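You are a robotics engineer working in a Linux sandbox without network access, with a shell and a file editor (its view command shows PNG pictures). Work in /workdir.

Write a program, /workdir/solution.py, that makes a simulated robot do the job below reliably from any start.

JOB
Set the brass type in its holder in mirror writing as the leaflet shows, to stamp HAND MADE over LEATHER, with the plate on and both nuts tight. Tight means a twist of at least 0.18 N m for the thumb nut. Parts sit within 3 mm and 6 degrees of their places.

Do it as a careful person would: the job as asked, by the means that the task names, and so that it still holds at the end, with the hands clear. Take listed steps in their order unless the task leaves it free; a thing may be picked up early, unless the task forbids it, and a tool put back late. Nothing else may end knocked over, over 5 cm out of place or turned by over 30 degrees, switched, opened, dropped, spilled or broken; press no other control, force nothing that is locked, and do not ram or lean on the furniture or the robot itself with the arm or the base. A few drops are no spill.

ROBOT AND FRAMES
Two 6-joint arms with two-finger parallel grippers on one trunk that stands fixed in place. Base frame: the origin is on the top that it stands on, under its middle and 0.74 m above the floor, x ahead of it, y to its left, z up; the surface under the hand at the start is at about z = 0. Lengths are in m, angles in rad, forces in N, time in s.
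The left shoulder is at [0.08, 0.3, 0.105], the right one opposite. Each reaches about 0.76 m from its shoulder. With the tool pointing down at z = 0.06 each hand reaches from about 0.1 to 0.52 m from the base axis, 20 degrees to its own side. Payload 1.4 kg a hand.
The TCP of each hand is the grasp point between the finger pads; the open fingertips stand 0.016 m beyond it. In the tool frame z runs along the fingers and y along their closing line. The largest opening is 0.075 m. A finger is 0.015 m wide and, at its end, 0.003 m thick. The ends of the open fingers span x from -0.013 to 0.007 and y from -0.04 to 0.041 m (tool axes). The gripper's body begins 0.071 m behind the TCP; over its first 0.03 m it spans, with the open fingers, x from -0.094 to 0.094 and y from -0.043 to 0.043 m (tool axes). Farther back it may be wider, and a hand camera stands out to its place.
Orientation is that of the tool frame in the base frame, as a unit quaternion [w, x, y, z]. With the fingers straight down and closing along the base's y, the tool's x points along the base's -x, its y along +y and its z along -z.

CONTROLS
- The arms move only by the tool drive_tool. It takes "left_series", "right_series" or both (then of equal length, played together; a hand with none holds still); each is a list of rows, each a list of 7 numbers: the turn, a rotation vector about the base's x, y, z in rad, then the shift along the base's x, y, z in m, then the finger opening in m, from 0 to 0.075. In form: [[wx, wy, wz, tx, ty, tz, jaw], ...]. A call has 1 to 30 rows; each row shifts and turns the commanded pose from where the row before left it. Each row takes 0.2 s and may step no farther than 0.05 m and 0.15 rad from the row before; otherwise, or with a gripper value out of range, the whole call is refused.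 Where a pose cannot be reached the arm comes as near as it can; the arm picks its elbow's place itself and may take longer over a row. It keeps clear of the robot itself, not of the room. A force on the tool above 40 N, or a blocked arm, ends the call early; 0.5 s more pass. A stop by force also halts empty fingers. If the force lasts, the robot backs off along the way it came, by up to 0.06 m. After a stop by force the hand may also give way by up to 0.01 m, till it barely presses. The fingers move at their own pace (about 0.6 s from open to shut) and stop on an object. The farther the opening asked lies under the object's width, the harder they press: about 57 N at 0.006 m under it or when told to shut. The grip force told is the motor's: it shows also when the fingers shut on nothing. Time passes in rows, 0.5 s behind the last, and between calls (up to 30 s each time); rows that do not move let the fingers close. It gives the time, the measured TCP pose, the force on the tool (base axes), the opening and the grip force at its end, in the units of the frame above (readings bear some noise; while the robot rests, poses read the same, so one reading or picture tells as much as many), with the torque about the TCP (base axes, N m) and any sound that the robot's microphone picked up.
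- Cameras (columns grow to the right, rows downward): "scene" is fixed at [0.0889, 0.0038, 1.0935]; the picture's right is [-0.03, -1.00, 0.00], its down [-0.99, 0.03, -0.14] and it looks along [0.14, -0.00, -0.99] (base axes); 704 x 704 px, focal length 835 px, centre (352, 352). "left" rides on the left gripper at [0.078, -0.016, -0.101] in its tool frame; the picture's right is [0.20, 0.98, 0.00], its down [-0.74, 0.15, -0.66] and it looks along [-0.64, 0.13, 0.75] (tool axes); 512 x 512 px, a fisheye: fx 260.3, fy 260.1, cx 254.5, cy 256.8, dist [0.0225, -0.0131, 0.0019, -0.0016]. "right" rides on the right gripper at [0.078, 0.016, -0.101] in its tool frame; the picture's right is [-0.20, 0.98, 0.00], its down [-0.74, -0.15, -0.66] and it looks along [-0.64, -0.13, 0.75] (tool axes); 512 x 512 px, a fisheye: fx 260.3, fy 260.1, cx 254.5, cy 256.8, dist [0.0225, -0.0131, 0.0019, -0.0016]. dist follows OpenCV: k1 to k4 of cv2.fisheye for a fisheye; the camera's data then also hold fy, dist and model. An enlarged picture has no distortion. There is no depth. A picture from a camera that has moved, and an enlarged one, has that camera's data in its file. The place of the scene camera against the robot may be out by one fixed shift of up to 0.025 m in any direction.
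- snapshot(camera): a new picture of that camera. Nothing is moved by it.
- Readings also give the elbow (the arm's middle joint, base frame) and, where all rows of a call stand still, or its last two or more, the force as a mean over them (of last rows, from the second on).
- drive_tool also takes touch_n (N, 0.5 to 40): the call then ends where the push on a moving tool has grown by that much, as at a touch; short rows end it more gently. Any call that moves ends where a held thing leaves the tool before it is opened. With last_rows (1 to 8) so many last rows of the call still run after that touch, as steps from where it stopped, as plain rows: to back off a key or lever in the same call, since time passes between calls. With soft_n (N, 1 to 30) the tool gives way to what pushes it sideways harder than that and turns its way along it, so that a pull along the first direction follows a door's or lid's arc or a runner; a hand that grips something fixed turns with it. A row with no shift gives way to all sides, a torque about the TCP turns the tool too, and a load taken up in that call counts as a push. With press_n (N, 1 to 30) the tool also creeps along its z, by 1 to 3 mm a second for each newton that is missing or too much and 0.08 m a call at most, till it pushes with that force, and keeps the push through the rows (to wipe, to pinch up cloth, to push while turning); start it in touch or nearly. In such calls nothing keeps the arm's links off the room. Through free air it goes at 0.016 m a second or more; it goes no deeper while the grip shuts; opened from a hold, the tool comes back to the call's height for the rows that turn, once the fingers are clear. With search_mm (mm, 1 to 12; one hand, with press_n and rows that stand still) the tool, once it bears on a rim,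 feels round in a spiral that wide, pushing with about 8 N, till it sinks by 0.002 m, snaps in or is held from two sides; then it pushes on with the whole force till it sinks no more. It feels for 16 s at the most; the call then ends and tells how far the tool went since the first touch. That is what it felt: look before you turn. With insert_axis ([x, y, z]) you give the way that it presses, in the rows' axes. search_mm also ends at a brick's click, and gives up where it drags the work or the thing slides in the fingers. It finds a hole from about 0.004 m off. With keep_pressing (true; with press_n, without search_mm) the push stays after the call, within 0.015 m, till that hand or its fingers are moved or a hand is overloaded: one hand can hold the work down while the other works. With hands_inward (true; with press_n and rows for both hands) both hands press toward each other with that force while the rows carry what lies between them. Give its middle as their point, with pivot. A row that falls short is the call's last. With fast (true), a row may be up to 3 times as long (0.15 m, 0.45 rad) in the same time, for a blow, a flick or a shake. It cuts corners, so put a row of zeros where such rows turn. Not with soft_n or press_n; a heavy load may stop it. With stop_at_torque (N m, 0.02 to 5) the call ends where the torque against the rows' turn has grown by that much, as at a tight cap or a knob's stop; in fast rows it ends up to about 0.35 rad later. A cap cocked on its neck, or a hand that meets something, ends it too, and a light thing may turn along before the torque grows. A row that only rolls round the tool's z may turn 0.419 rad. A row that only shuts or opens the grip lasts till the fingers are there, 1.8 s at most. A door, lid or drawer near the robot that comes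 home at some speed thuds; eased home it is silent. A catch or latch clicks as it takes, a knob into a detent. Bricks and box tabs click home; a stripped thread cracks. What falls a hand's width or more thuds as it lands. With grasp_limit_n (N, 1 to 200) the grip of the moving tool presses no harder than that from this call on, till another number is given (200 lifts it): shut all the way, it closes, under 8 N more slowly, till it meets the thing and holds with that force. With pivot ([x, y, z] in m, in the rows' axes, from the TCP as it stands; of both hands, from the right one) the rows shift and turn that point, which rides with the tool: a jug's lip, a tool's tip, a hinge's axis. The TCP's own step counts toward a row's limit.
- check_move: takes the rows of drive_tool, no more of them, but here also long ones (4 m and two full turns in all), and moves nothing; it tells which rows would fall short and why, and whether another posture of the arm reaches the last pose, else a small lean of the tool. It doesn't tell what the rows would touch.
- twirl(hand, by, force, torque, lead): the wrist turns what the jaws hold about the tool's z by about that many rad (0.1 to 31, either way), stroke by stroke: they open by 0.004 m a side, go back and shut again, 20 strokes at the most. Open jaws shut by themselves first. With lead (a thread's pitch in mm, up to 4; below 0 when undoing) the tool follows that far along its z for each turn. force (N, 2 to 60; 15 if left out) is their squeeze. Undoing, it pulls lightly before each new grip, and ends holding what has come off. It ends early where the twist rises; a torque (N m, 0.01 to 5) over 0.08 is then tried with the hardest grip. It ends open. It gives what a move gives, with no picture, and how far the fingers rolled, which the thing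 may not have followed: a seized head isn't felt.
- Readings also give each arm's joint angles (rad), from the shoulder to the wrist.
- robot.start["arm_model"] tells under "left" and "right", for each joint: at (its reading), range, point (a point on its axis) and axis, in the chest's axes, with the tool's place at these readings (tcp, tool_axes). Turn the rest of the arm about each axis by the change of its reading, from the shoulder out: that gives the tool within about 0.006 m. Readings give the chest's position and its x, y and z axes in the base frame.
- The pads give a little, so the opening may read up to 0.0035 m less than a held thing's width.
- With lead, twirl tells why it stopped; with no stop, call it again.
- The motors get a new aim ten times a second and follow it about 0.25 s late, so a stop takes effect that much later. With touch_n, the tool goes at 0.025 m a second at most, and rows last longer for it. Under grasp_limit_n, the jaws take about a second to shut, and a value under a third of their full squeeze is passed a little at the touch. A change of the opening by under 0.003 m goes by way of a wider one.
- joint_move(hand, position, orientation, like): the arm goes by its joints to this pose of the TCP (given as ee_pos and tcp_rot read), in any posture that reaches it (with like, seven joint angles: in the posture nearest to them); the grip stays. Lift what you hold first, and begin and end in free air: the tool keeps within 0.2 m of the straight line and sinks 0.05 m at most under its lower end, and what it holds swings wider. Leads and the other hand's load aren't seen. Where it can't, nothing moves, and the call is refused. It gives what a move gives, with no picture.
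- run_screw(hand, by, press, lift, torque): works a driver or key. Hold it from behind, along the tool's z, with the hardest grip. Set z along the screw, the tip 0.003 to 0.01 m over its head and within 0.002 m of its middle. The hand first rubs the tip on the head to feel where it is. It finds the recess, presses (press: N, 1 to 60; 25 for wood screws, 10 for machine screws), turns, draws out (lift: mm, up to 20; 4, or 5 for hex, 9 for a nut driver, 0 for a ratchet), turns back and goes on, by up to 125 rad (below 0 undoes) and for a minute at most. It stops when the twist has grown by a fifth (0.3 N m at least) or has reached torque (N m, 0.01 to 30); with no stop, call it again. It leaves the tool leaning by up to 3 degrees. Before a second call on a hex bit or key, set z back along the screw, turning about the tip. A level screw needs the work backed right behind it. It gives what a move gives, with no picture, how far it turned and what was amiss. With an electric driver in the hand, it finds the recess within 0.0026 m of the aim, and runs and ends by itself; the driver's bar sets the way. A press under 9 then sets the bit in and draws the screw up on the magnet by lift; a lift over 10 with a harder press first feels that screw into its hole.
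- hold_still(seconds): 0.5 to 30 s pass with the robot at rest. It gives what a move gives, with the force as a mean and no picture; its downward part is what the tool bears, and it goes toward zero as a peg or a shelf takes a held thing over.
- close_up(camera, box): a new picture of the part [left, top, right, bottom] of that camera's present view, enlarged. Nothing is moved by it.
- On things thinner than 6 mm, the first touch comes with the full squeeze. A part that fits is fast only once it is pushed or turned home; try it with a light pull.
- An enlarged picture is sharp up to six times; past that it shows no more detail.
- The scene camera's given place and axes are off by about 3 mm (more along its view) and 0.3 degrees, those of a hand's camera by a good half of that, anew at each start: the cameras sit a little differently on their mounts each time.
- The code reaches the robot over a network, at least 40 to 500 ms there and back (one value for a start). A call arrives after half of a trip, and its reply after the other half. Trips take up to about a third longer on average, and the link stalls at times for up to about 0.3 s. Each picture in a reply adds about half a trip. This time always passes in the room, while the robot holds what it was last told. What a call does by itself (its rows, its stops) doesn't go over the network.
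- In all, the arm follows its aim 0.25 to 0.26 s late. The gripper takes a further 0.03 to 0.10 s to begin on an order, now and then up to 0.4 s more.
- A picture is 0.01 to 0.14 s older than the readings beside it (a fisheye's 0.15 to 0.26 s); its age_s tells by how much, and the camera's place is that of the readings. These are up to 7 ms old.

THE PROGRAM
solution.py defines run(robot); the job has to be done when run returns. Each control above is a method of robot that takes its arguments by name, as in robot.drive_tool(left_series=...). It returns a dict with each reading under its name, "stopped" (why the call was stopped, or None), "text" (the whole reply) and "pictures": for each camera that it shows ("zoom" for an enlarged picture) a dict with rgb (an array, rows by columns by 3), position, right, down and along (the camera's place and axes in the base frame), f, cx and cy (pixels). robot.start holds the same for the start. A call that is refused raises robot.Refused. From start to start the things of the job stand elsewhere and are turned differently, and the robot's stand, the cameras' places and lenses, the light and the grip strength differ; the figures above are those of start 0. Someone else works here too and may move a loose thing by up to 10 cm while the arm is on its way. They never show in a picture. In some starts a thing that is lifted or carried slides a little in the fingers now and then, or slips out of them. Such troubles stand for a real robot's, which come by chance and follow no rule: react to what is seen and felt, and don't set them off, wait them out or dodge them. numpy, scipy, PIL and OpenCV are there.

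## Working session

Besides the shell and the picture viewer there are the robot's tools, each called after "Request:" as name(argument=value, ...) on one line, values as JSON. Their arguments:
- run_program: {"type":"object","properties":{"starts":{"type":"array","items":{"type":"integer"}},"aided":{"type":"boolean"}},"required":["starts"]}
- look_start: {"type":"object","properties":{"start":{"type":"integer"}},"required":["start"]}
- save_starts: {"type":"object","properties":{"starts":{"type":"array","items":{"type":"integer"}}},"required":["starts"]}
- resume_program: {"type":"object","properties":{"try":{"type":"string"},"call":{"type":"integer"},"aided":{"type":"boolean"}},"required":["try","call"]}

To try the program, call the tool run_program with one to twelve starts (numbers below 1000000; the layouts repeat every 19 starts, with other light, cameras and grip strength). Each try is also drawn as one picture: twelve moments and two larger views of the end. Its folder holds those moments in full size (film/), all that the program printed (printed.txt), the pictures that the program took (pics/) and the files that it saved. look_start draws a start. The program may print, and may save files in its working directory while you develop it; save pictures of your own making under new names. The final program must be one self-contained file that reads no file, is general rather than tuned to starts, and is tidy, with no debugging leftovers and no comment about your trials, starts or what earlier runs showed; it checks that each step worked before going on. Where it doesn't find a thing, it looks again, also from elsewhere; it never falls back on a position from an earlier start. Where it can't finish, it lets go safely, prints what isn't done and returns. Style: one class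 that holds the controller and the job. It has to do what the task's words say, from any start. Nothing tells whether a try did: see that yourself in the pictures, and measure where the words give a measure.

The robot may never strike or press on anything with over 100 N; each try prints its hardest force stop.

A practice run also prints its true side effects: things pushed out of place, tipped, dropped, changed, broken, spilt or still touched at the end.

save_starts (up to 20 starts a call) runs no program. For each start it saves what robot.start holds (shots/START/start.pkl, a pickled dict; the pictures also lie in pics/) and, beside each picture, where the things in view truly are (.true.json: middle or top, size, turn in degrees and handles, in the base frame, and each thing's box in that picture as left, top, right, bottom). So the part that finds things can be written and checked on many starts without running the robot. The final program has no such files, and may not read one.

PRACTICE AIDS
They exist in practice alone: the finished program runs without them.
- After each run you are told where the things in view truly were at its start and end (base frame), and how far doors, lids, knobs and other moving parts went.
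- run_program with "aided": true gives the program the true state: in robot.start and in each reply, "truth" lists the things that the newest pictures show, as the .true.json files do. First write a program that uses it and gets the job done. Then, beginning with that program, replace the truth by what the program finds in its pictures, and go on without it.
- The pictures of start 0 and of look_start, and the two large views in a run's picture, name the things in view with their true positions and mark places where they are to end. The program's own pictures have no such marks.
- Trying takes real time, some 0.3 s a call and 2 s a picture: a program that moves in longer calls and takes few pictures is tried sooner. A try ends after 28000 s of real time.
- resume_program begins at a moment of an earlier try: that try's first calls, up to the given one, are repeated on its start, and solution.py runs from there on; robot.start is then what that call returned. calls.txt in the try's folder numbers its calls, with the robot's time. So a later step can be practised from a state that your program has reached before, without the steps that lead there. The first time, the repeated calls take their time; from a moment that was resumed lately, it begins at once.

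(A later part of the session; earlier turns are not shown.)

```bash
cd /workdir; ls; wc -l src/*; cat tools/build.sh; cat src/head.py src/a_geom.py src/b_parts.py
```

```text
base_dev.py
dev
e1.py
e2.py
e3.py
kin.py
pics
runs
shots
solution.py
src
start0
tools
trk.py
truth_all.txt
   226 src/a_geom.py
    87 src/b_parts.py
   233 src/c_vision.py
   101 src/d_arm.py
   404 src/e_find.py
   197 src/f_hand.py
   256 src/g_motion.py
   507 src/h_look.py
    14 src/head.py
   207 src/i_plan.py
   338 src/j_job.py
  2570 total
#!/bin/sh
# build.sh [dev files...]: dev build;  build.sh final: the clean program
cd /workdir
if [ "$1" = final ]; then cat src/head.py src/[a-z]_*.py | grep -vE '^\s*(note|shot)\(' > solution.py
else cat src/head.py src/[a-z]_*.py dev/notes.py "$@" > solution.py; fi
python3 -c "import ast;ast.parse(open('/workdir/solution.py').read())" && wc -l solution.py
import itertools
import math
import re
from types import SimpleNamespace as Record

import cv2
import numpy as np
from scipy import sparse
from scipy.linalg import block_diag
from scipy.optimize import linprog
from scipy.spatial import ConvexHull
from scipy.spatial.transform import Rotation


# ---------------------------------------------------------------- frames and solids

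UP = np.array([0.0, 0.0, 1.0])
DOWN = np.diag([-1.0, 1.0, -1.0])       # the tool with its fingers straight down


def changed(record, **fields):
    return Record(**{**vars(record), **fields})


def turn(vector):
    return cv2.Rodrigues(np.asarray(vector, float))[0]


def turn_of(R):
    return Rotation.from_matrix(R).as_rotvec()


def rx(a):
    c, s = math.cos(a), math.sin(a)
    return np.array([[1, 0, 0], [0, c, -s], [0, s, c]])


def ry(a):
    c, s = math.cos(a), math.sin(a)
    return np.array([[c, 0, s], [0, 1, 0], [-s, 0, c]])


def rz(a):
    c, s = math.cos(a), math.sin(a)
    return np.array([[c, -s, 0], [s, c, 0], [0, 0, 1]])


def pose(R=np.eye(3), p=(0, 0, 0)):
    T = np.eye(4)
    T[:3, :3], T[:3, 3] = R, p
    return T


def shift(x=0.0, y=0.0, z=0.0):
    return pose(p=(x, y, z))


def inv(T):
    return pose(T[:3, :3].T, -T[:3, :3].T @ T[:3, 3])


def apply(T, points):
    return np.asarray(points) @ T[:3, :3].T + T[:3, 3]


def twist(x):
    """The pose for a small shift and turn, six numbers."""
    return pose(turn(x[3:]), x[:3])


def twist_of(T):
    return np.r_[T[:3, 3], turn_of(T[:3, :3])]


def adjoint(T):
    """Carries a twist given in the frame T out into the frame that T is given in."""
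    R, A = T[:3, :3], np.zeros((6, 6))
    A[:3, :3] = A[3:, 3:] = R
    A[:3, 3:] = np.cross(T[:3, 3], R.T).T
    return A


def spread(metres, degrees):
    """The covariance of a twist from its standard deviations."""
    return np.diag(np.r_[np.broadcast_to(metres, 3), np.radians(np.broadcast_to(degrees, 3))] ** 2)


def unit(v):
    return v / (np.linalg.norm(v, axis=-1, keepdims=True) + 1e-12)


def apart(A, B):
    return float(np.linalg.norm(A[:3, 3] - B[:3, 3]))


def angle(a, b):
    return math.acos(np.clip(np.dot(a, b), -1, 1))


def swing(a, b):
    """The least turn that takes the direction a to b."""
    return turn(unit(np.cross(a, b)) * angle(a, b))


def directions(n):
    """That many directions spread evenly over the sphere, from the top down."""
    z, a = np.linspace(1, -1, 2 * n + 1)[1::2], np.arange(n) * np.pi * (3 - math.sqrt(5))
    return np.c_[np.sqrt(1 - z * z)[:, None] * np.c_[np.cos(a), np.sin(a)], z]


def hull(corners):
    """A convex solid, as the rows (normal, offset) of its faces."""
    return np.unique(ConvexHull(np.asarray(corners, float)).equations.round(7), axis=0)


def box_corners(x, y, z):
    return np.array(list(itertools.product(x, y, z)), float)


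def box(x, y, z):
    return np.c_[np.r_[-np.eye(3), np.eye(3)], [x[0], y[0], z[0], -x[1], -y[1], -z[1]]]


def ring(radius, n=24, centre=(0, 0)):
    a = np.arange(n) * 2 * np.pi / n
    return np.c_[radius * np.cos(a), radius * np.sin(a)] + centre


def rectangle(half, centre=(0, 0)):
    return np.array([(-1, -1), (1, -1), (1, 1), (-1, 1)]) * half + centre


def at_height(outline, z):
    return np.c_[outline, np.full(len(outline), z)]


def cylinder(radius, z, centre=(0, 0)):
    return hull(np.vstack([at_height(ring(radius * 1.04, 8, centre), h) for h in z]))


def placed(T, solids, grow=0.0):
    """The solids, given in the frame T, in the outer frame."""
    back = inv(T)
    return [s @ back - [0, 0, 0, grow] for s in solids]


def distance(solids, points):
    """How far each point is from the nearest solid (below zero inside one)."""
    least = np.full(np.shape(points)[:-1], np.inf)
    for s in solids:
        least = np.minimum(least, (points @ s[:, :3].T + s[:, 3]).max(-1))
    return least


def stacked(solids):
    """Many solids in one array, for gaps."""
    faces = max(map(len, solids))
    return np.array([np.resize(s, (faces, 4)) for s in solids], np.float32).transpose(1, 0, 2).copy()


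def gaps(stack, points):
    """Like distance, for a stack of solids."""
    return (stack @ np.c_[points, np.ones(len(points))].T.astype(np.float32)).max(0).min(0)


def hidden(solids, points, eye):
    """Which points have one of the solids between them and the eye."""
    out = np.zeros(points.shape[:-1], bool)
    for s in solids:
        a = points @ s[:, :3].T + s[:, 3]
        b = s[:, :3] @ eye + s[:, 3] - a
        t = -a / np.where(abs(b) < 1e-12, 1e-12, b)
        out |= np.where(b < 0, t, 0).max(-1) < np.where(b >= 0, t, 1).min(-1)
    return out


def loop(outline, z):
    return at_height(np.r_[outline, outline[:1]], z)


def sides(half, z, centre=(0, 0)):
    """The four sides of a rectangle, without its corners."""
    corners = loop(rectangle(half, centre), z)
    return [np.array([a, b]) + unit(np.array([b - a, a - b])) * 0.0008 for a, b in zip(corners, corners[1:])]


def edge_points(lines, step):
    """Points along the lines, with their directions and the number of the line that each is on."""
    points, along, owner = [], [], []
    for k, line in enumerate(lines):
        steps = np.diff(line, axis=0)
        ends = np.cumsum(np.linalg.norm(steps, axis=1))
        n = max(1, round(ends[-1] / step))
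        s = (np.arange(n) + 0.5) / n * ends[-1]
        i = np.searchsorted(ends, s)
        along.append(unit(steps[i]))
        points.append(line[i + 1] - along[-1] * (ends[i] - s)[:, None])
        owner.append(np.full(n, k))
    return np.vstack(points), np.vstack(along), np.concatenate(owner)


def model(solids, step, sharp, blocks=(), radius=0.0, rods=(), sunk=(), openings=(), drawn=()):
    """The edges of a part.

    Blocks have edges rounded by the radius, rods (an axis and a radius) show their two outlines,
    sunk edges show only through one of the openings at z = 0, and drawn ones only from well above.
    """
    rounded, middles = [], []
    for corners in (box_corners(*block) for block in blocks):
        for a, b in itertools.combinations(corners, 2):
            if (a != b).sum() == 1:
                rounded.append(np.array([a, b]) + unit(np.array([b - a, a - b])) * 0.001)
                middles.append(corners.mean(0))
    axes, radii = [axis for axis, _ in rods for _ in "+-"], [s * r for _, r in rods for s in (1, -1)]
    points, along, owner = edge_points([*rounded, *axes, *sharp, *sunk, *drawn], step)
    kind = np.searchsorted(np.cumsum([len(rounded), len(axes), len(sharp), len(sunk)]), owner, "right")
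    bulge, k = np.zeros_like(points), kind == 0
    bulge[k] = radius * unit(np.sign(points[k] - np.reshape(middles, (-1, 3))[owner[k]]) * (along[k] == 0))
    aside = np.zeros((len(points), 1))
    aside[kind == 1, 0] = np.array(radii)[owner[kind == 1] - len(rounded)]
    shafts = [hull(np.r_[at_height(o, -1.0), at_height(o, 1.0)]) for o in openings]
    nearest = np.argmin([distance([s], points) for s in shafts], axis=0) if shafts else 0
    return Record(points=points - (math.sqrt(2) - 1) * bulge, along=along, bulge=bulge, aside=aside, solids=solids,
                  cores=placed(np.eye(4), solids, -0.0004), shafts=shafts, shaft_of=np.where(kind == 3, nearest, -1),
                  drawn=kind == 4)


PER_POINT = ("points", "along", "bulge", "aside", "shaft_of", "drawn")


def without_edges(shape, unwanted):
    return changed(shape, **{name: getattr(shape, name)[~unwanted(shape.points)] for name in PER_POINT})


def with_edges(shape, lines, step, solids):
    """The shape with more sharp edges, and with more solids that hide some of them."""
    more = model(solids, step, lines) if lines else None
    names = PER_POINT if more else ()
    return changed(shape, cores=shape.cores + placed(np.eye(4), solids, -0.0004),
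                   **{name: np.concatenate([getattr(shape, name), getattr(more, name)]) for name in names})
# ---------------------------------------------------------------- the parts

# The raised letters as seen from above, as outlines in tenths of a millimetre.
GLYPHS = {
    "A": ["-9 62 9 62 62 -62 36 -62 22 -28 -22 -28 -36 -62 -62 -62", "0 20 11 -5 -11 -5"],
    "B": ["44 62 0 62 -19 57 -30 45 -34 29 -30 15 -21 4 -36 -5 -44 -25 -39 -44 -24 -58 -5 -62 44 -62",
          "20 39 3 39 -7 33 -7 21 3 13 20 13", "20 -10 -5 -10 -16 -18 -16 -31 -5 -38 20 -38"],
    "D": ["57 62 8 62 -20 56 -40 41 -52 21 -56 0 -52 -21 -40 -41 -20 -56 8 -62 57 -62",
          "33 39 5 39 -15 32 -27 16 -31 0 -27 -16 -15 -32 5 -39 33 -39"],
    "E": ["38 62 -38 62 -38 39 14 39 14 12 -35 12 -35 -11 14 -11 14 -39 -38 -39 -38 -62 38 -62"],
    "F": ["35 62 -35 62 -35 39 10 39 10 14 -35 14 -35 -9 10 -9 10 -62 35 -62"],
    "H": ["53 62 28 62 28 12 -28 12 -28 62 -53 62 -53 -62 -28 -62 -28 -11 28 -11 28 -62 53 -62"],
    "K": ["56 62 31 62 31 16 -11 62 -43 62 10 5 -56 -62 -19 -62 31 -8 31 -62 56 -62"],
    "L": ["38 62 13 62 13 -39 -38 -39 -38 -62 38 -62"],
    "M": ["60 62 35 62 0 18 -35 62 -60 62 -60 -62 -35 -62 -35 24 0 -19 35 24 35 -62 60 -62"],
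    "N": ["57 62 36 62 -32 -20 -32 62 -57 62 -57 -62 -36 -62 32 20 32 -62 57 -62"],
    "R": ["49 62 10 62 -11 57 -23 43 -26 26 -21 8 -10 -3 -25 -21 -50 -62 -21 -62 0 -28 12 -15 24 -12 24 -62 49 -62",
          "24 39 8 38 -1 31 -1 20 8 12 24 11"],
    "T": ["53 62 -53 62 -53 39 -12 39 -12 -62 12 -62 12 39 53 39"],
    "*": ["0 63 -46 0 0 -63 46 0"]}
OUTLINES = {letter: [np.array(o.split(), float).reshape(-1, 2) * 0.983e-4 for o in outlines]
            for letter, outlines in GLYPHS.items()}

# A piece of type: the origin is in its middle, z points to its face and y to the letter's head.
PIECE_BOTTOM, PIECE_FLANGE, PIECE_SHOULDER, PIECE_FACE = -0.0125, -0.0048, 0.01169, 0.0133
PIECE_BLOCKS = [((-0.00782, 0.00782), (-0.00981, 0.00981), (PIECE_BOTTOM, PIECE_FLANGE)),
                ((-0.0078, 0.0078), (-0.00785, 0.00785), (PIECE_FLANGE, PIECE_SHOULDER))]
LETTER_FIELD = box((-0.006, 0.006), (-0.006, 0.006), (PIECE_SHOULDER, PIECE_FACE))
PIECE_CORNERS = np.vstack([box_corners(*block) for block in PIECE_BLOCKS])
PIECES = {letter: without_edges(model([box(*block) for block in PIECE_BLOCKS], 0.001, [], PIECE_BLOCKS, 0.00062,
                                      drawn=sides((0.00729, 0.00729), PIECE_SHOULDER) + [loop(o, PIECE_FACE) for o in outlines]),
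                                lambda p: (abs(p[:, 2] - PIECE_FLANGE) < 0.0005) & (abs(p[:, 1]) < 0.007) & (abs(p[:, 0]) > 0.007))
          for letter, outlines in {**OUTLINES, None: []}.items()}

# The holder: the origin is in the middle of its top, x runs along it and y toward the row with the gap.
SPARES = "BFK"      # the leaflet says that these are left over
ROWS = {0.017: "HAND MADE"[::-1], -0.017: "*LEATHER*"[::-1]}
POCKETS = {(0.019 * (k - 4), y): letter for y, row in ROWS.items() for k, letter in enumerate(row) if letter != " "}
POCKET_HALF, POCKET_DEPTH = (0.0085, 0.0105), 0.008
STUDS, STUD_HEIGHT = [(-0.122, 0.0), (0.122, 0.0)], 0.013
HOLDER_HALF, HOLDER_THICKNESS = (0.14, 0.033), 0.017
HOLDER = model([box((-0.14, 0.14), (-0.033, 0.033), (-HOLDER_THICKNESS, 0))]
               + [cylinder(0.003, (0, STUD_HEIGHT - 0.001), c) for c in STUDS], 0.003,
               sides(HOLDER_HALF, 0) + sides(HOLDER_HALF, -HOLDER_THICKNESS)
               + [side for c in POCKETS for side in sides(POCKET_HALF, 0, c)]
               + [loop(ring(0.002, centre=c), STUD_HEIGHT) for c in STUDS],
               rods=[(at_height([c, c], (0.001, 0.011)), 0.003) for c in STUDS],
               sunk=[side for c in POCKETS for side in sides(POCKET_HALF, -POCKET_DEPTH, c)],
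               openings=[rectangle(POCKET_HALF, c) for c in POCKETS])

MIDDLE_POCKET = model([], 0.001, sides(POCKET_HALF, 0, (0, -0.017))[::2])      # the row opposite has its gap here

# The plate: the origin is in the middle of its top.
PLATE_HALF, PLATE_THICKNESS, WINDOW_HALF = (0.138, 0.0292), 0.004, (0.0855, 0.00915)
PLATE_BARS = [rectangle((0.138, 0.00785))] + [r for s in (1, -1) for r in (rectangle((0.02625, 0.0292), (s * 0.11175, 0)),
                                                                           rectangle((0.138, 0.0015), (0, s * 0.0277)))]
PLATE_OUTLINES = [rectangle(PLATE_HALF)] + [rectangle(WINDOW_HALF, (0, y)) for y in ROWS] \
    + [ring(0.0038, centre=c) for c in STUDS]
PLATE = model([hull(np.r_[at_height(bar, 0), at_height(bar, -PLATE_THICKNESS)]) for bar in PLATE_BARS], 0.003,
              [loop(o, z) for o in PLATE_OUTLINES for z in (0, -PLATE_THICKNESS)])

# A thumb nut: the origin is in its middle.
NUT_RADIUS, NUT_HALF = 0.01275, 0.0051
NUT_RIMS = [(NUT_RADIUS, 0.00425), (0.0119, NUT_HALF), (0.00395, NUT_HALF)]
NUT_CORNERS = np.vstack([at_height(ring(r), s * z) for r, z in NUT_RIMS[:2] for s in (1, -1)])
NUT = model([hull(NUT_CORNERS)], 0.0011, [loop(ring(r, 48), s * z) for r, z in NUT_RIMS for s in (1, -1)],
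            rods=[(at_height([(0, 0)] * 2, (-0.004, 0.004)), NUT_RADIUS)])
NUT_KNURLED = with_edges(NUT, [at_height([xy, xy], (-0.004, 0.004)) for xy in ring(NUT_RADIUS)], 0.0011, [])
NUT_FACES = without_edges(NUT, lambda p: abs(p[:, 2]) < 0.005)

# The slab that the work lies on: the origin is in the middle of its top, x runs along it.
SLAB_HALF, SLAB_TOP = (0.349, 0.1243), 0.012
SLAB = model([box((-0.35, 0.35), (-0.125, 0.125), (-SLAB_TOP, 0))], 0.008, sides(SLAB_HALF, 0))
BARS = [box((x - 0.004, x + 0.004), (0.035, 0.115), (0, 0.011)) for x in (-0.1, 0.1)]     # the plate starts on these
PLATE_ON_BARS = shift(y=0.075, z=0.011 + PLATE_THICKNESS)

# The leaflet's board: the origin is in the middle of its foot, x runs along the foot and y points behind it.
LEAFLET_LEAN = pose(rx(np.radians(-28)))
LEAFLET_CORNERS = apply(LEAFLET_LEAN, box_corners((-0.21, 0.21), (0.001,), (0, 0.305)))
LEAFLET = model([hull(np.r_[LEAFLET_CORNERS, box_corners((-0.21, 0.21), (0.29,), (0,))])], 0.008,
                [apply(LEAFLET_LEAN @ pose(rx(np.pi / 2)), side)
                 for half, middle in (((0.21, 0.1525), 0.1525), ((0.19, 0.044), 0.076), ((0.19, 0.045), 0.207))
                 for side in sides(half, 0, (0, middle))])

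# The ways in which the small parts can lie at rest.
PIECE_RESTS = [np.eye(3), ry(np.pi / 2), rx(np.radians(97)), rx(np.pi)]
NUT_RESTS = [np.eye(3), rx(np.pi / 2), rx(np.pi)]
```

```bash
cd /workdir; cat src/c_vision.py src/d_arm.py
```

```text
# ---------------------------------------------------------------- fitting models to pictures

def view_of(picture):
    """A picture with its camera; the camera's pose is the one that was read until it is corrected."""
    u, _, vt = np.linalg.svd(np.c_[picture["right"], picture["down"], picture["along"]])
    rgb, read = np.asarray(picture["rgb"]), pose(u @ vt, picture["position"])
    return Record(rgb=rgb, smooth=cv2.GaussianBlur(rgb.astype(np.float32), (0, 0), 0.7), size=np.array(rgb.shape[1::-1]),
                  read=read, pose=read, blockers=[], decoys=[], glare=True, dist=picture.get("dist"),
                  focal=np.array([picture["f"], picture.get("fy", picture["f"])]),
                  centre=np.array([picture["cx"], picture["cy"]]) - 0.5)


def pixels(view, points):
    points = (points - view.pose[:3, 3]) @ view.pose[:3, :3]
    xy, z = points[..., :2], points[..., 2:]
    if view.dist is None:
        return view.centre + view.focal * xy / np.maximum(z, 1e-3)
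    r = np.linalg.norm(xy, axis=-1, keepdims=True) + 1e-12
    t = np.arctan2(r, z)
    return view.centre + view.focal * xy / r * t * np.polyval([*view.dist[::-1], 1], np.minimum(t, 1.3) ** 2)


def in_view(view, uv, border=4):
    return ((uv > border) & (uv < view.size - border)).all(-1)


def in_sight(view, points, border=4):
    return in_view(view, pixels(view, points), border) & ~hidden(view.blockers, points, view.pose[:3, 3])


def covered(view, solids, points):
    """Which points are in line with one of the solids, before or behind it."""
    return hidden(solids, 2 * points - view.pose[:3, 3], view.pose[:3, 3])


def pixel_size(view, point):
    """The width of a pixel at this point, in metres."""
    return (point - view.pose[:3, 3]) @ view.pose[:3, 2] / view.focal[0]


def along_ray(view, point, z):
    """Where the ray through the point has the height z."""
    eye = view.pose[:3, 3]
    return eye + (point - eye) * (z - eye[2]) / (point[2] - eye[2])


def in_frame(view, T):
    """The view with the world moved by T."""
    return changed(view, pose=T @ view.pose, blockers=placed(T, view.blockers))


def sample(image, uv):
    uv = uv.astype(np.float32)
    return cv2.remap(image, uv[..., 0], uv[..., 1], cv2.INTER_LINEAR, borderMode=cv2.BORDER_REPLICATE)


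def grid_on(plane, low, high, cell):
    """Points on a plane, in columns along its x and rows along its y."""
    x, y = np.meshgrid(np.arange(low[0], high[0], cell), np.arange(low[1], high[1], cell))
    return apply(plane, np.dstack([x, y, 0 * x]))


def flatten(view, plane, low, high, cell, masks=()):
    """The picture laid out on a plane's grid, and which cells it shows past these solids."""
    points = grid_on(plane, low, high, cell)
    uv, blur = pixels(view, points), 0.4 * cell / max(pixel_size(view, points.mean((0, 1))), cell / 20)
    image = cv2.GaussianBlur(view.smooth, (0, 0), blur) if blur > 0.6 else view.smooth
    return sample(image, uv), in_view(view, uv, 1) & ~hidden(masks, points, view.pose[:3, 3])


def seen_edges(view, shape, T):
    """The model's edge points in sight, their directions, and how exactly each can be placed."""
    eye, bulge = apply(inv(T), view.pose[:3, 3]), shape.bulge
    across = unit(np.cross(shape.along, eye - shape.points))
    outward = (across * unit(bulge)).sum(1, keepdims=True)
    outline = abs(outward) > 0.7
    exact = (abs(outward[:, 0]) > 0.9) | ~bulge.any(1)      # beside a face seen edge-on, metal mirrors what is behind
    radius = np.linalg.norm(bulge, axis=1, keepdims=True)
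    points = shape.points + outline * (radius * np.sign(outward) * across - bulge) + shape.aside * across
    seen = ~hidden(shape.cores, points, eye) & (abs((unit(eye - points) * shape.along).sum(1)) < 0.97)
    seen &= ~shape.drawn | (unit(eye - points)[:, 2] > 0.2)
    for k, shaft in enumerate(shape.shafts):
        sunk = shape.shaft_of == k
        p = points[sunk]
        seen[sunk] = distance([shaft], p + (eye - p) * p[:, 2:] / (p[:, 2:] - eye[2])) < -0.0003
    seen[seen] = in_sight(view, apply(T, points[seen]))
    return points[seen], shape.along[seen], np.where(exact[seen], 1.0, 0.1)


def edge_maps(image, shown):
    """For eight directions, how clearly an edge runs that way at each cell (0 to 1)."""
    root = np.sqrt(image + 10)
    gx, gy = (cv2.Sobel(root, cv2.CV_32F, *d) / 4 for d in ((1, 0), (0, 1)))
    xx, xy, yy = (gx * gx).sum(2), (gx * gy).sum(2), (gy * gy).sum(2)
    shown = cv2.erode(shown.astype(np.uint8), np.ones((3, 3)))
    maps = []
    for a in np.arange(8) * np.pi / 8:
        lead = np.maximum(math.cos(2 * a) * (yy - xx) - 2 * math.sin(2 * a) * xy, 0)
        maps.append(cv2.GaussianBlur(shown * (lead / (xx + yy + 0.12)) ** 2, (0, 0), 0.8))
    return np.array(maps, np.float32)


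def way_of(steps):
    """Which of the edge maps' directions each step has."""
    return np.round(np.arctan2(steps[:, 1], steps[:, 0]) * 8 / np.pi).astype(int) % 8


def search(view, shape, poses, reach, cell, keep=4, most=120, alone=0.0, masks=()):
    """Slides each pose by up to reach, level with the first; gives the best few as (score, pose).

    With alone, a place scores by how much better it fits than those that far from it.
    """
    level, eye = shift(z=poses[0][2, 3]), view.pose[:3, 3]

    def drop(p):
        return (p + (eye - p) * (p[:, 2:] - level[2, 3]) / np.minimum(p[:, 2:] - eye[2], -0.01))[:, :2]

    drawn = []
    for T in poses:
        points, along, _ = seen_edges(view, shape, T)
        if len(points) >= 12:
            pick = np.linspace(0, len(points) - 1, min(most, len(points))).astype(int)
            p = drop(apply(T, points[pick]))
            d = drop(apply(T, points[pick] + 1e-4 * along[pick])) - p
            drawn.append((T, p, way_of(d)))
    if not drawn:
        return []
    n = int(reach / cell)
    spots = np.vstack([p for _, p, _ in drawn])
    low, high = spots.min(0) - n * cell, spots.max(0) + (n + 2) * cell
    if (high - low).max() > 1500 * cell:
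        return []
    maps, found = edge_maps(*flatten(view, level, low, high, cell, masks)), []
    for T, p, ways in drawn:
        scores = np.zeros((2 * n + 1, 2 * n + 1), np.float32)
        for way, (i, j) in zip(ways, np.round((p - low) / cell).astype(int)):
            scores += maps[way, j - n:j + n + 1, i - n:i + n + 1]
        stretch = (eye[2] - T[2, 3]) / (eye[2] - level[2, 3]) * cell
        if alone:
            m = round(alone / cell)
            wide = np.pad(cv2.dilate(scores, np.ones((3, 3))), m, "edge")
            scores -= np.max([wide[j:j + 2 * n + 1, i:i + 2 * n + 1]
                              for i, j in np.round(ring(m, 24, (m, m))).astype(int)], axis=0)
        _, score, _, (i, j) = cv2.minMaxLoc(scores)
        found.append((score / len(p), shift((i - n) * stretch, (j - n) * stretch) @ T))
    best, some = [], shape.points[::9]
    for score, T in sorted(found, key=lambda f: -f[0]):
        if len(best) < keep and all(abs(apply(T, some) - apply(B, some)).max() > 5 * cell for _, B in best):
            best.append((score, T))
    return best


def crowding(points, radius):
    """For each point, about how many of them lie within the radius."""
    return np.exp(-(np.linalg.norm(points[:, None] - points, axis=2) / radius) ** 2).sum(1)


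def evidence(view, shape, T):
    """The length of the model's edges that the picture shows, less that of the missing ones, in points.

    Edges that overlap count once, and those in line with a decoy half.
    """
    points, along, exact = seen_edges(view, shape, T)
    offset, clear, _, _ = measure_edges(view, T, points, along, exact, 0.0003)
    found = (abs(offset) < 0.0003 + 0.0002 * (1 - exact)) * np.minimum(clear / 0.3, 1)
    points = apply(T, points)
    crowd = crowding(pixels(view, points), 0.0008 / pixel_size(view, T[:3, 3])) * (1 + covered(view, view.decoys, points))
    return float(((1.6 * found - 0.6) / crowd).sum())


def measure_edges(view, T, points, along, exact, width):
    """For each point: how far off the nearest edge lies (m), how clear and exact it is, and how a twist moves it."""
    if not len(points):
        return np.zeros(0), np.zeros(0), np.zeros(0), np.zeros((0, 6))
    uv = pixels(view, apply(T, points))
    slope = np.stack([pixels(view, apply(T, points + 1e-6 * e)) - uv for e in np.eye(3)], 2) * 1e6
    tangent = unit(np.einsum("nij,nj->ni", slope, along))
    normal = tangent[:, ::-1] * [-1, 1]
    pull = np.einsum("ni,nij->nj", normal, slope)
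    size = pixel_size(view, apply(T, points.mean(0)))
    sigma = max(width / size, 1.0)
    step = max(0.5, sigma / 5)
    s = np.arange(-14, 15) * step
    line = uv[:, None] + s[:, None] * normal[:, None]
    profile = sum(sample(view.smooth, line + k * step * tangent[:, None]) for k in (-3, -1, 1, 3)) / 4
    rise = np.linalg.norm(profile[:, 2:] - profile[:, :-2], axis=2)
    strength = rise[:, 1:-1] / np.sqrt(profile[:, 2:-2].max(2) + 10)
    peak = (rise[:, 1:-1] >= rise[:, :-2]) & (rise[:, 1:-1] > rise[:, 2:])
    clear = peak * strength ** 2 / (strength ** 2 + 0.5 ** 2)
    k, n = (clear * np.exp(-0.5 * (s[2:-2] / sigma) ** 2)).argmax(1), np.arange(len(uv))
    a, b, c = rise[n, k], rise[n, k + 1], rise[n, k + 2]
    offset = s[k + 2] + step * np.clip(0.5 * (a - c) / np.minimum(a - 2 * b + c, -1e-6), -1, 1)
    return offset * size, clear[n, k], exact, np.c_[pull, np.cross(points, pull)] * size


def refine(views, shape, T, prior, width, expected=None):
    """Draws the model on to the edges in the views, from up to about width away.

    prior is the covariance of the pose round expected. Gives the pose, its covariance
    and the share of the model's edges that were found.
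    """
    expected = T if expected is None else expected
    fine = max(0.00018, min(pixel_size(v, T[:3, 3]) for v in views))
    widths, stiffness = np.geomspace(max(width, fine), fine, 5), np.linalg.inv(prior)
    for w in [widths[0], *widths, fine]:
        offset, clear, exact, J = map(np.concatenate,
                                      zip(*(measure_edges(v, T, *seen_edges(v, shape, T), w) for v in views)))
        if len(offset) < 12:
            return Record(pose=T, cov=prior, share=0.0, count=0)
        x, away = np.zeros(6), twist_of(inv(T) @ expected)
        for _ in range(4):
            trust = clear * (exact if w < 0.0005 else 1) / (1 + ((offset - J @ x) / (0.7 * w)) ** 2) ** 2 / w ** 2
            information = J.T @ (J * trust[:, None]) + stiffness
            x = np.linalg.solve(information, J.T @ (trust * offset) + stiffness @ away)
        T = T @ twist(x)
    found = (abs(offset - J @ x) < 1.2 * fine + 0.0003 * (1 - exact)) * np.minimum(clear / 0.3, 1)
    return Record(pose=T, cov=np.linalg.inv(information), share=float(found.mean()), count=len(offset))


def best_of(fits):
    return max(fits, key=lambda fit: fit.share, default=Record(share=0.0))


def upright_spread(T, metres, degrees):
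    """A covariance given along the world's axes, for a part with the pose T."""
    A = adjoint(pose(T[:3, :3].T))
    return A @ spread(metres, degrees) @ A.T


def sighted_spread(view, T, across, along, degrees):
    """A covariance given across and along the line of sight, for a part with the pose T."""
    A = adjoint(pose(T[:3, :3].T @ swing(UP, unit(view.pose[:3, 3] - T[:3, 3]))))
    return A @ spread((across, across, along), degrees) @ A.T
# ---------------------------------------------------------------- the arms
# Joint angles are zero with the upper arm upright, the forearm level and the fingers down.

SIDE = {"left": 1, "right": -1}
LINKS = np.array([(0.06, 0.3, 0.064), (0.02, 0, 0.041), (0, 0, 0.264), (0.245, 0, 0.06), (0, 0, -0.074), (0, 0, 0)])
JOINT_TURNS = (rz, ry, ry, ry, rx, rz)
WRIST_TO_TCP = np.array([-0.0441, 0, -0.1663])
LOWEST = np.array([-2.58, -1.536, -1.536, -3.107, -1.536, -2.059])
HIGHEST = np.array([2.58, 2.059, 1.483, -0.035, 1.536, 2.059])
EASY_REACH = np.maximum(LOWEST + 0.1, (-9, -9, -0.9, -9, -9, -9)), HIGHEST - 0.1
# How far the true arm may be from its readings: joint zeros, sag, its base, its camera's mount.
JOINT_ERROR, SAG, BASE_ERROR, MOUNT_ERROR = slice(0, 6), slice(6, 9), slice(9, 15), slice(15, 21)
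ERROR_SPREAD = np.r_[[0.035] * 6, [0.02] * 3, [0.018] * 3, [0.02] * 3, [0.0015] * 3, [0.004] * 3]


def joint_frames(side, q):
    """The places of the six joints, and the tool's pose."""
    R, p, places = np.eye(3), np.zeros(3), []
    for link, joint_turn, a in zip(LINKS * [1, side, 1], JOINT_TURNS, q):
        p = p + R @ link
        R = R @ joint_turn(a)
        places.append(p)
    return np.array(places), pose(R @ DOWN, p + R @ WRIST_TO_TCP)


def joint_angles(side, T):
    """The joint angles for a pose of the tool; beyond its reach, those of the stretched arm."""
    M = T[:3, :3] @ DOWN
    x, y, z = T[:3, 3] - M @ WRIST_TO_TCP - (0.06, 0.3 * side, 0.105)
    heading = math.atan2(y, x)
    N = rz(-heading) @ M
    pitch = math.atan2(N[0, 2], N[2, 2])
    r, z = math.hypot(x, y) - 0.02 + 0.074 * math.sin(pitch), z + 0.074 * math.cos(pitch)
    upper, fore = 0.264, math.hypot(0.245, 0.06)
    bend = math.acos(min(1, max(-1, (r * r + z * z - upper ** 2 - fore ** 2) / (2 * upper * fore))))
    shoulder = math.atan2(r, z) - math.atan2(fore * math.sin(bend), upper + fore * math.cos(bend))
    elbow = bend - math.atan2(0.245, 0.06)
    return np.array([heading, shoulder, elbow, pitch - shoulder - elbow, math.asin(-N[1, 2]),
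                     math.atan2(N[1, 0], N[1, 1])])


def joint_error(q, error):
    """How far the joints truly are from their readings q."""
    pitch = q[1] + q[2] + q[3]
    hand = -0.15 * math.sin(pitch)
    forearm = 0.245 * math.cos(q[1] + q[2]) + 0.06 * math.sin(q[1] + q[2]) + hand
    levers = np.array([0.264 * math.sin(q[1]) + forearm - 0.35, forearm - 0.2, hand])
    return error[JOINT_ERROR] + np.r_[0, error[SAG] * levers, 0, 0]


def true_tool(arm, q, error=None):
    error = arm.error if error is None else error
    return twist(error[BASE_ERROR]) @ joint_frames(arm.side, q + joint_error(q, error))[1]


def true_camera(arm, q, error=None):
    error = arm.error if error is None else error
    return true_tool(arm, q, error) @ arm.mount @ twist(error[MOUNT_ERROR])


def readings_for(arm, T):
    """The joint readings at which the tool truly has the pose T."""
    q = joint_angles(arm.side, arm.from_world @ T)
    return q - joint_error(q, arm.error)


def leeway(q):
    """How far the arm is from its nearest limit, in rad."""
    return min((q - LOWEST).min(), (HIGHEST - q).min(), q[2] + 1.0)


def slopes(function, x):
    """A function's value and its derivatives."""
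    value = function(x)
    return value, np.transpose([function(x + 1e-6 * e) - value for e in np.eye(len(x))]) * 1e6


def sighting_error(arm, q, mark, seen, x):
    """The twist between a landmark as seen and as the arm's and the landmark's errors x have it."""
    return twist_of(inv(seen) @ inv(true_camera(arm, q, x[:-6])) @ mark.pose @ twist(x[-6:]))


def solve_arm(arm, marks, sightings):
    """Sets the arm's errors from sightings of landmarks; tells which of the sightings agree with them."""
    n = len(ERROR_SPREAD)
    prior = block_diag(np.diag(ERROR_SPREAD ** -2.0), *[np.linalg.inv(m.cov) for m in marks])
    x = np.r_[arm.error, np.zeros(6 * len(marks))]
    for tolerance in (1e6, 1e4, 300, 60, 20, 20):
        information, pull, agree = prior.copy(), -prior @ x, []
        for q, k, fit in sightings:
            slots = np.r_[:n, n + 6 * k:n + 6 * k + 6]
            error, J = slopes(lambda y: sighting_error(arm, q, marks[k], fit.pose, y), x[slots])
            A = adjoint(inv(fit.pose) @ inv(arm.mount))
            weight = np.linalg.inv(16 * fit.cov + A @ spread(0.0005, 0.15) @ A.T)
            agree.append(error @ weight @ error < 40)
            weight /= 1 + error @ weight @ error / tolerance
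            information[np.ix_(slots, slots)] += J.T @ weight @ J
            pull[slots] -= J.T @ weight @ error
        x += np.linalg.solve(information, pull)
    arm.error, arm.from_world = x[:n], inv(twist(x[BASE_ERROR]))
    return agree
```

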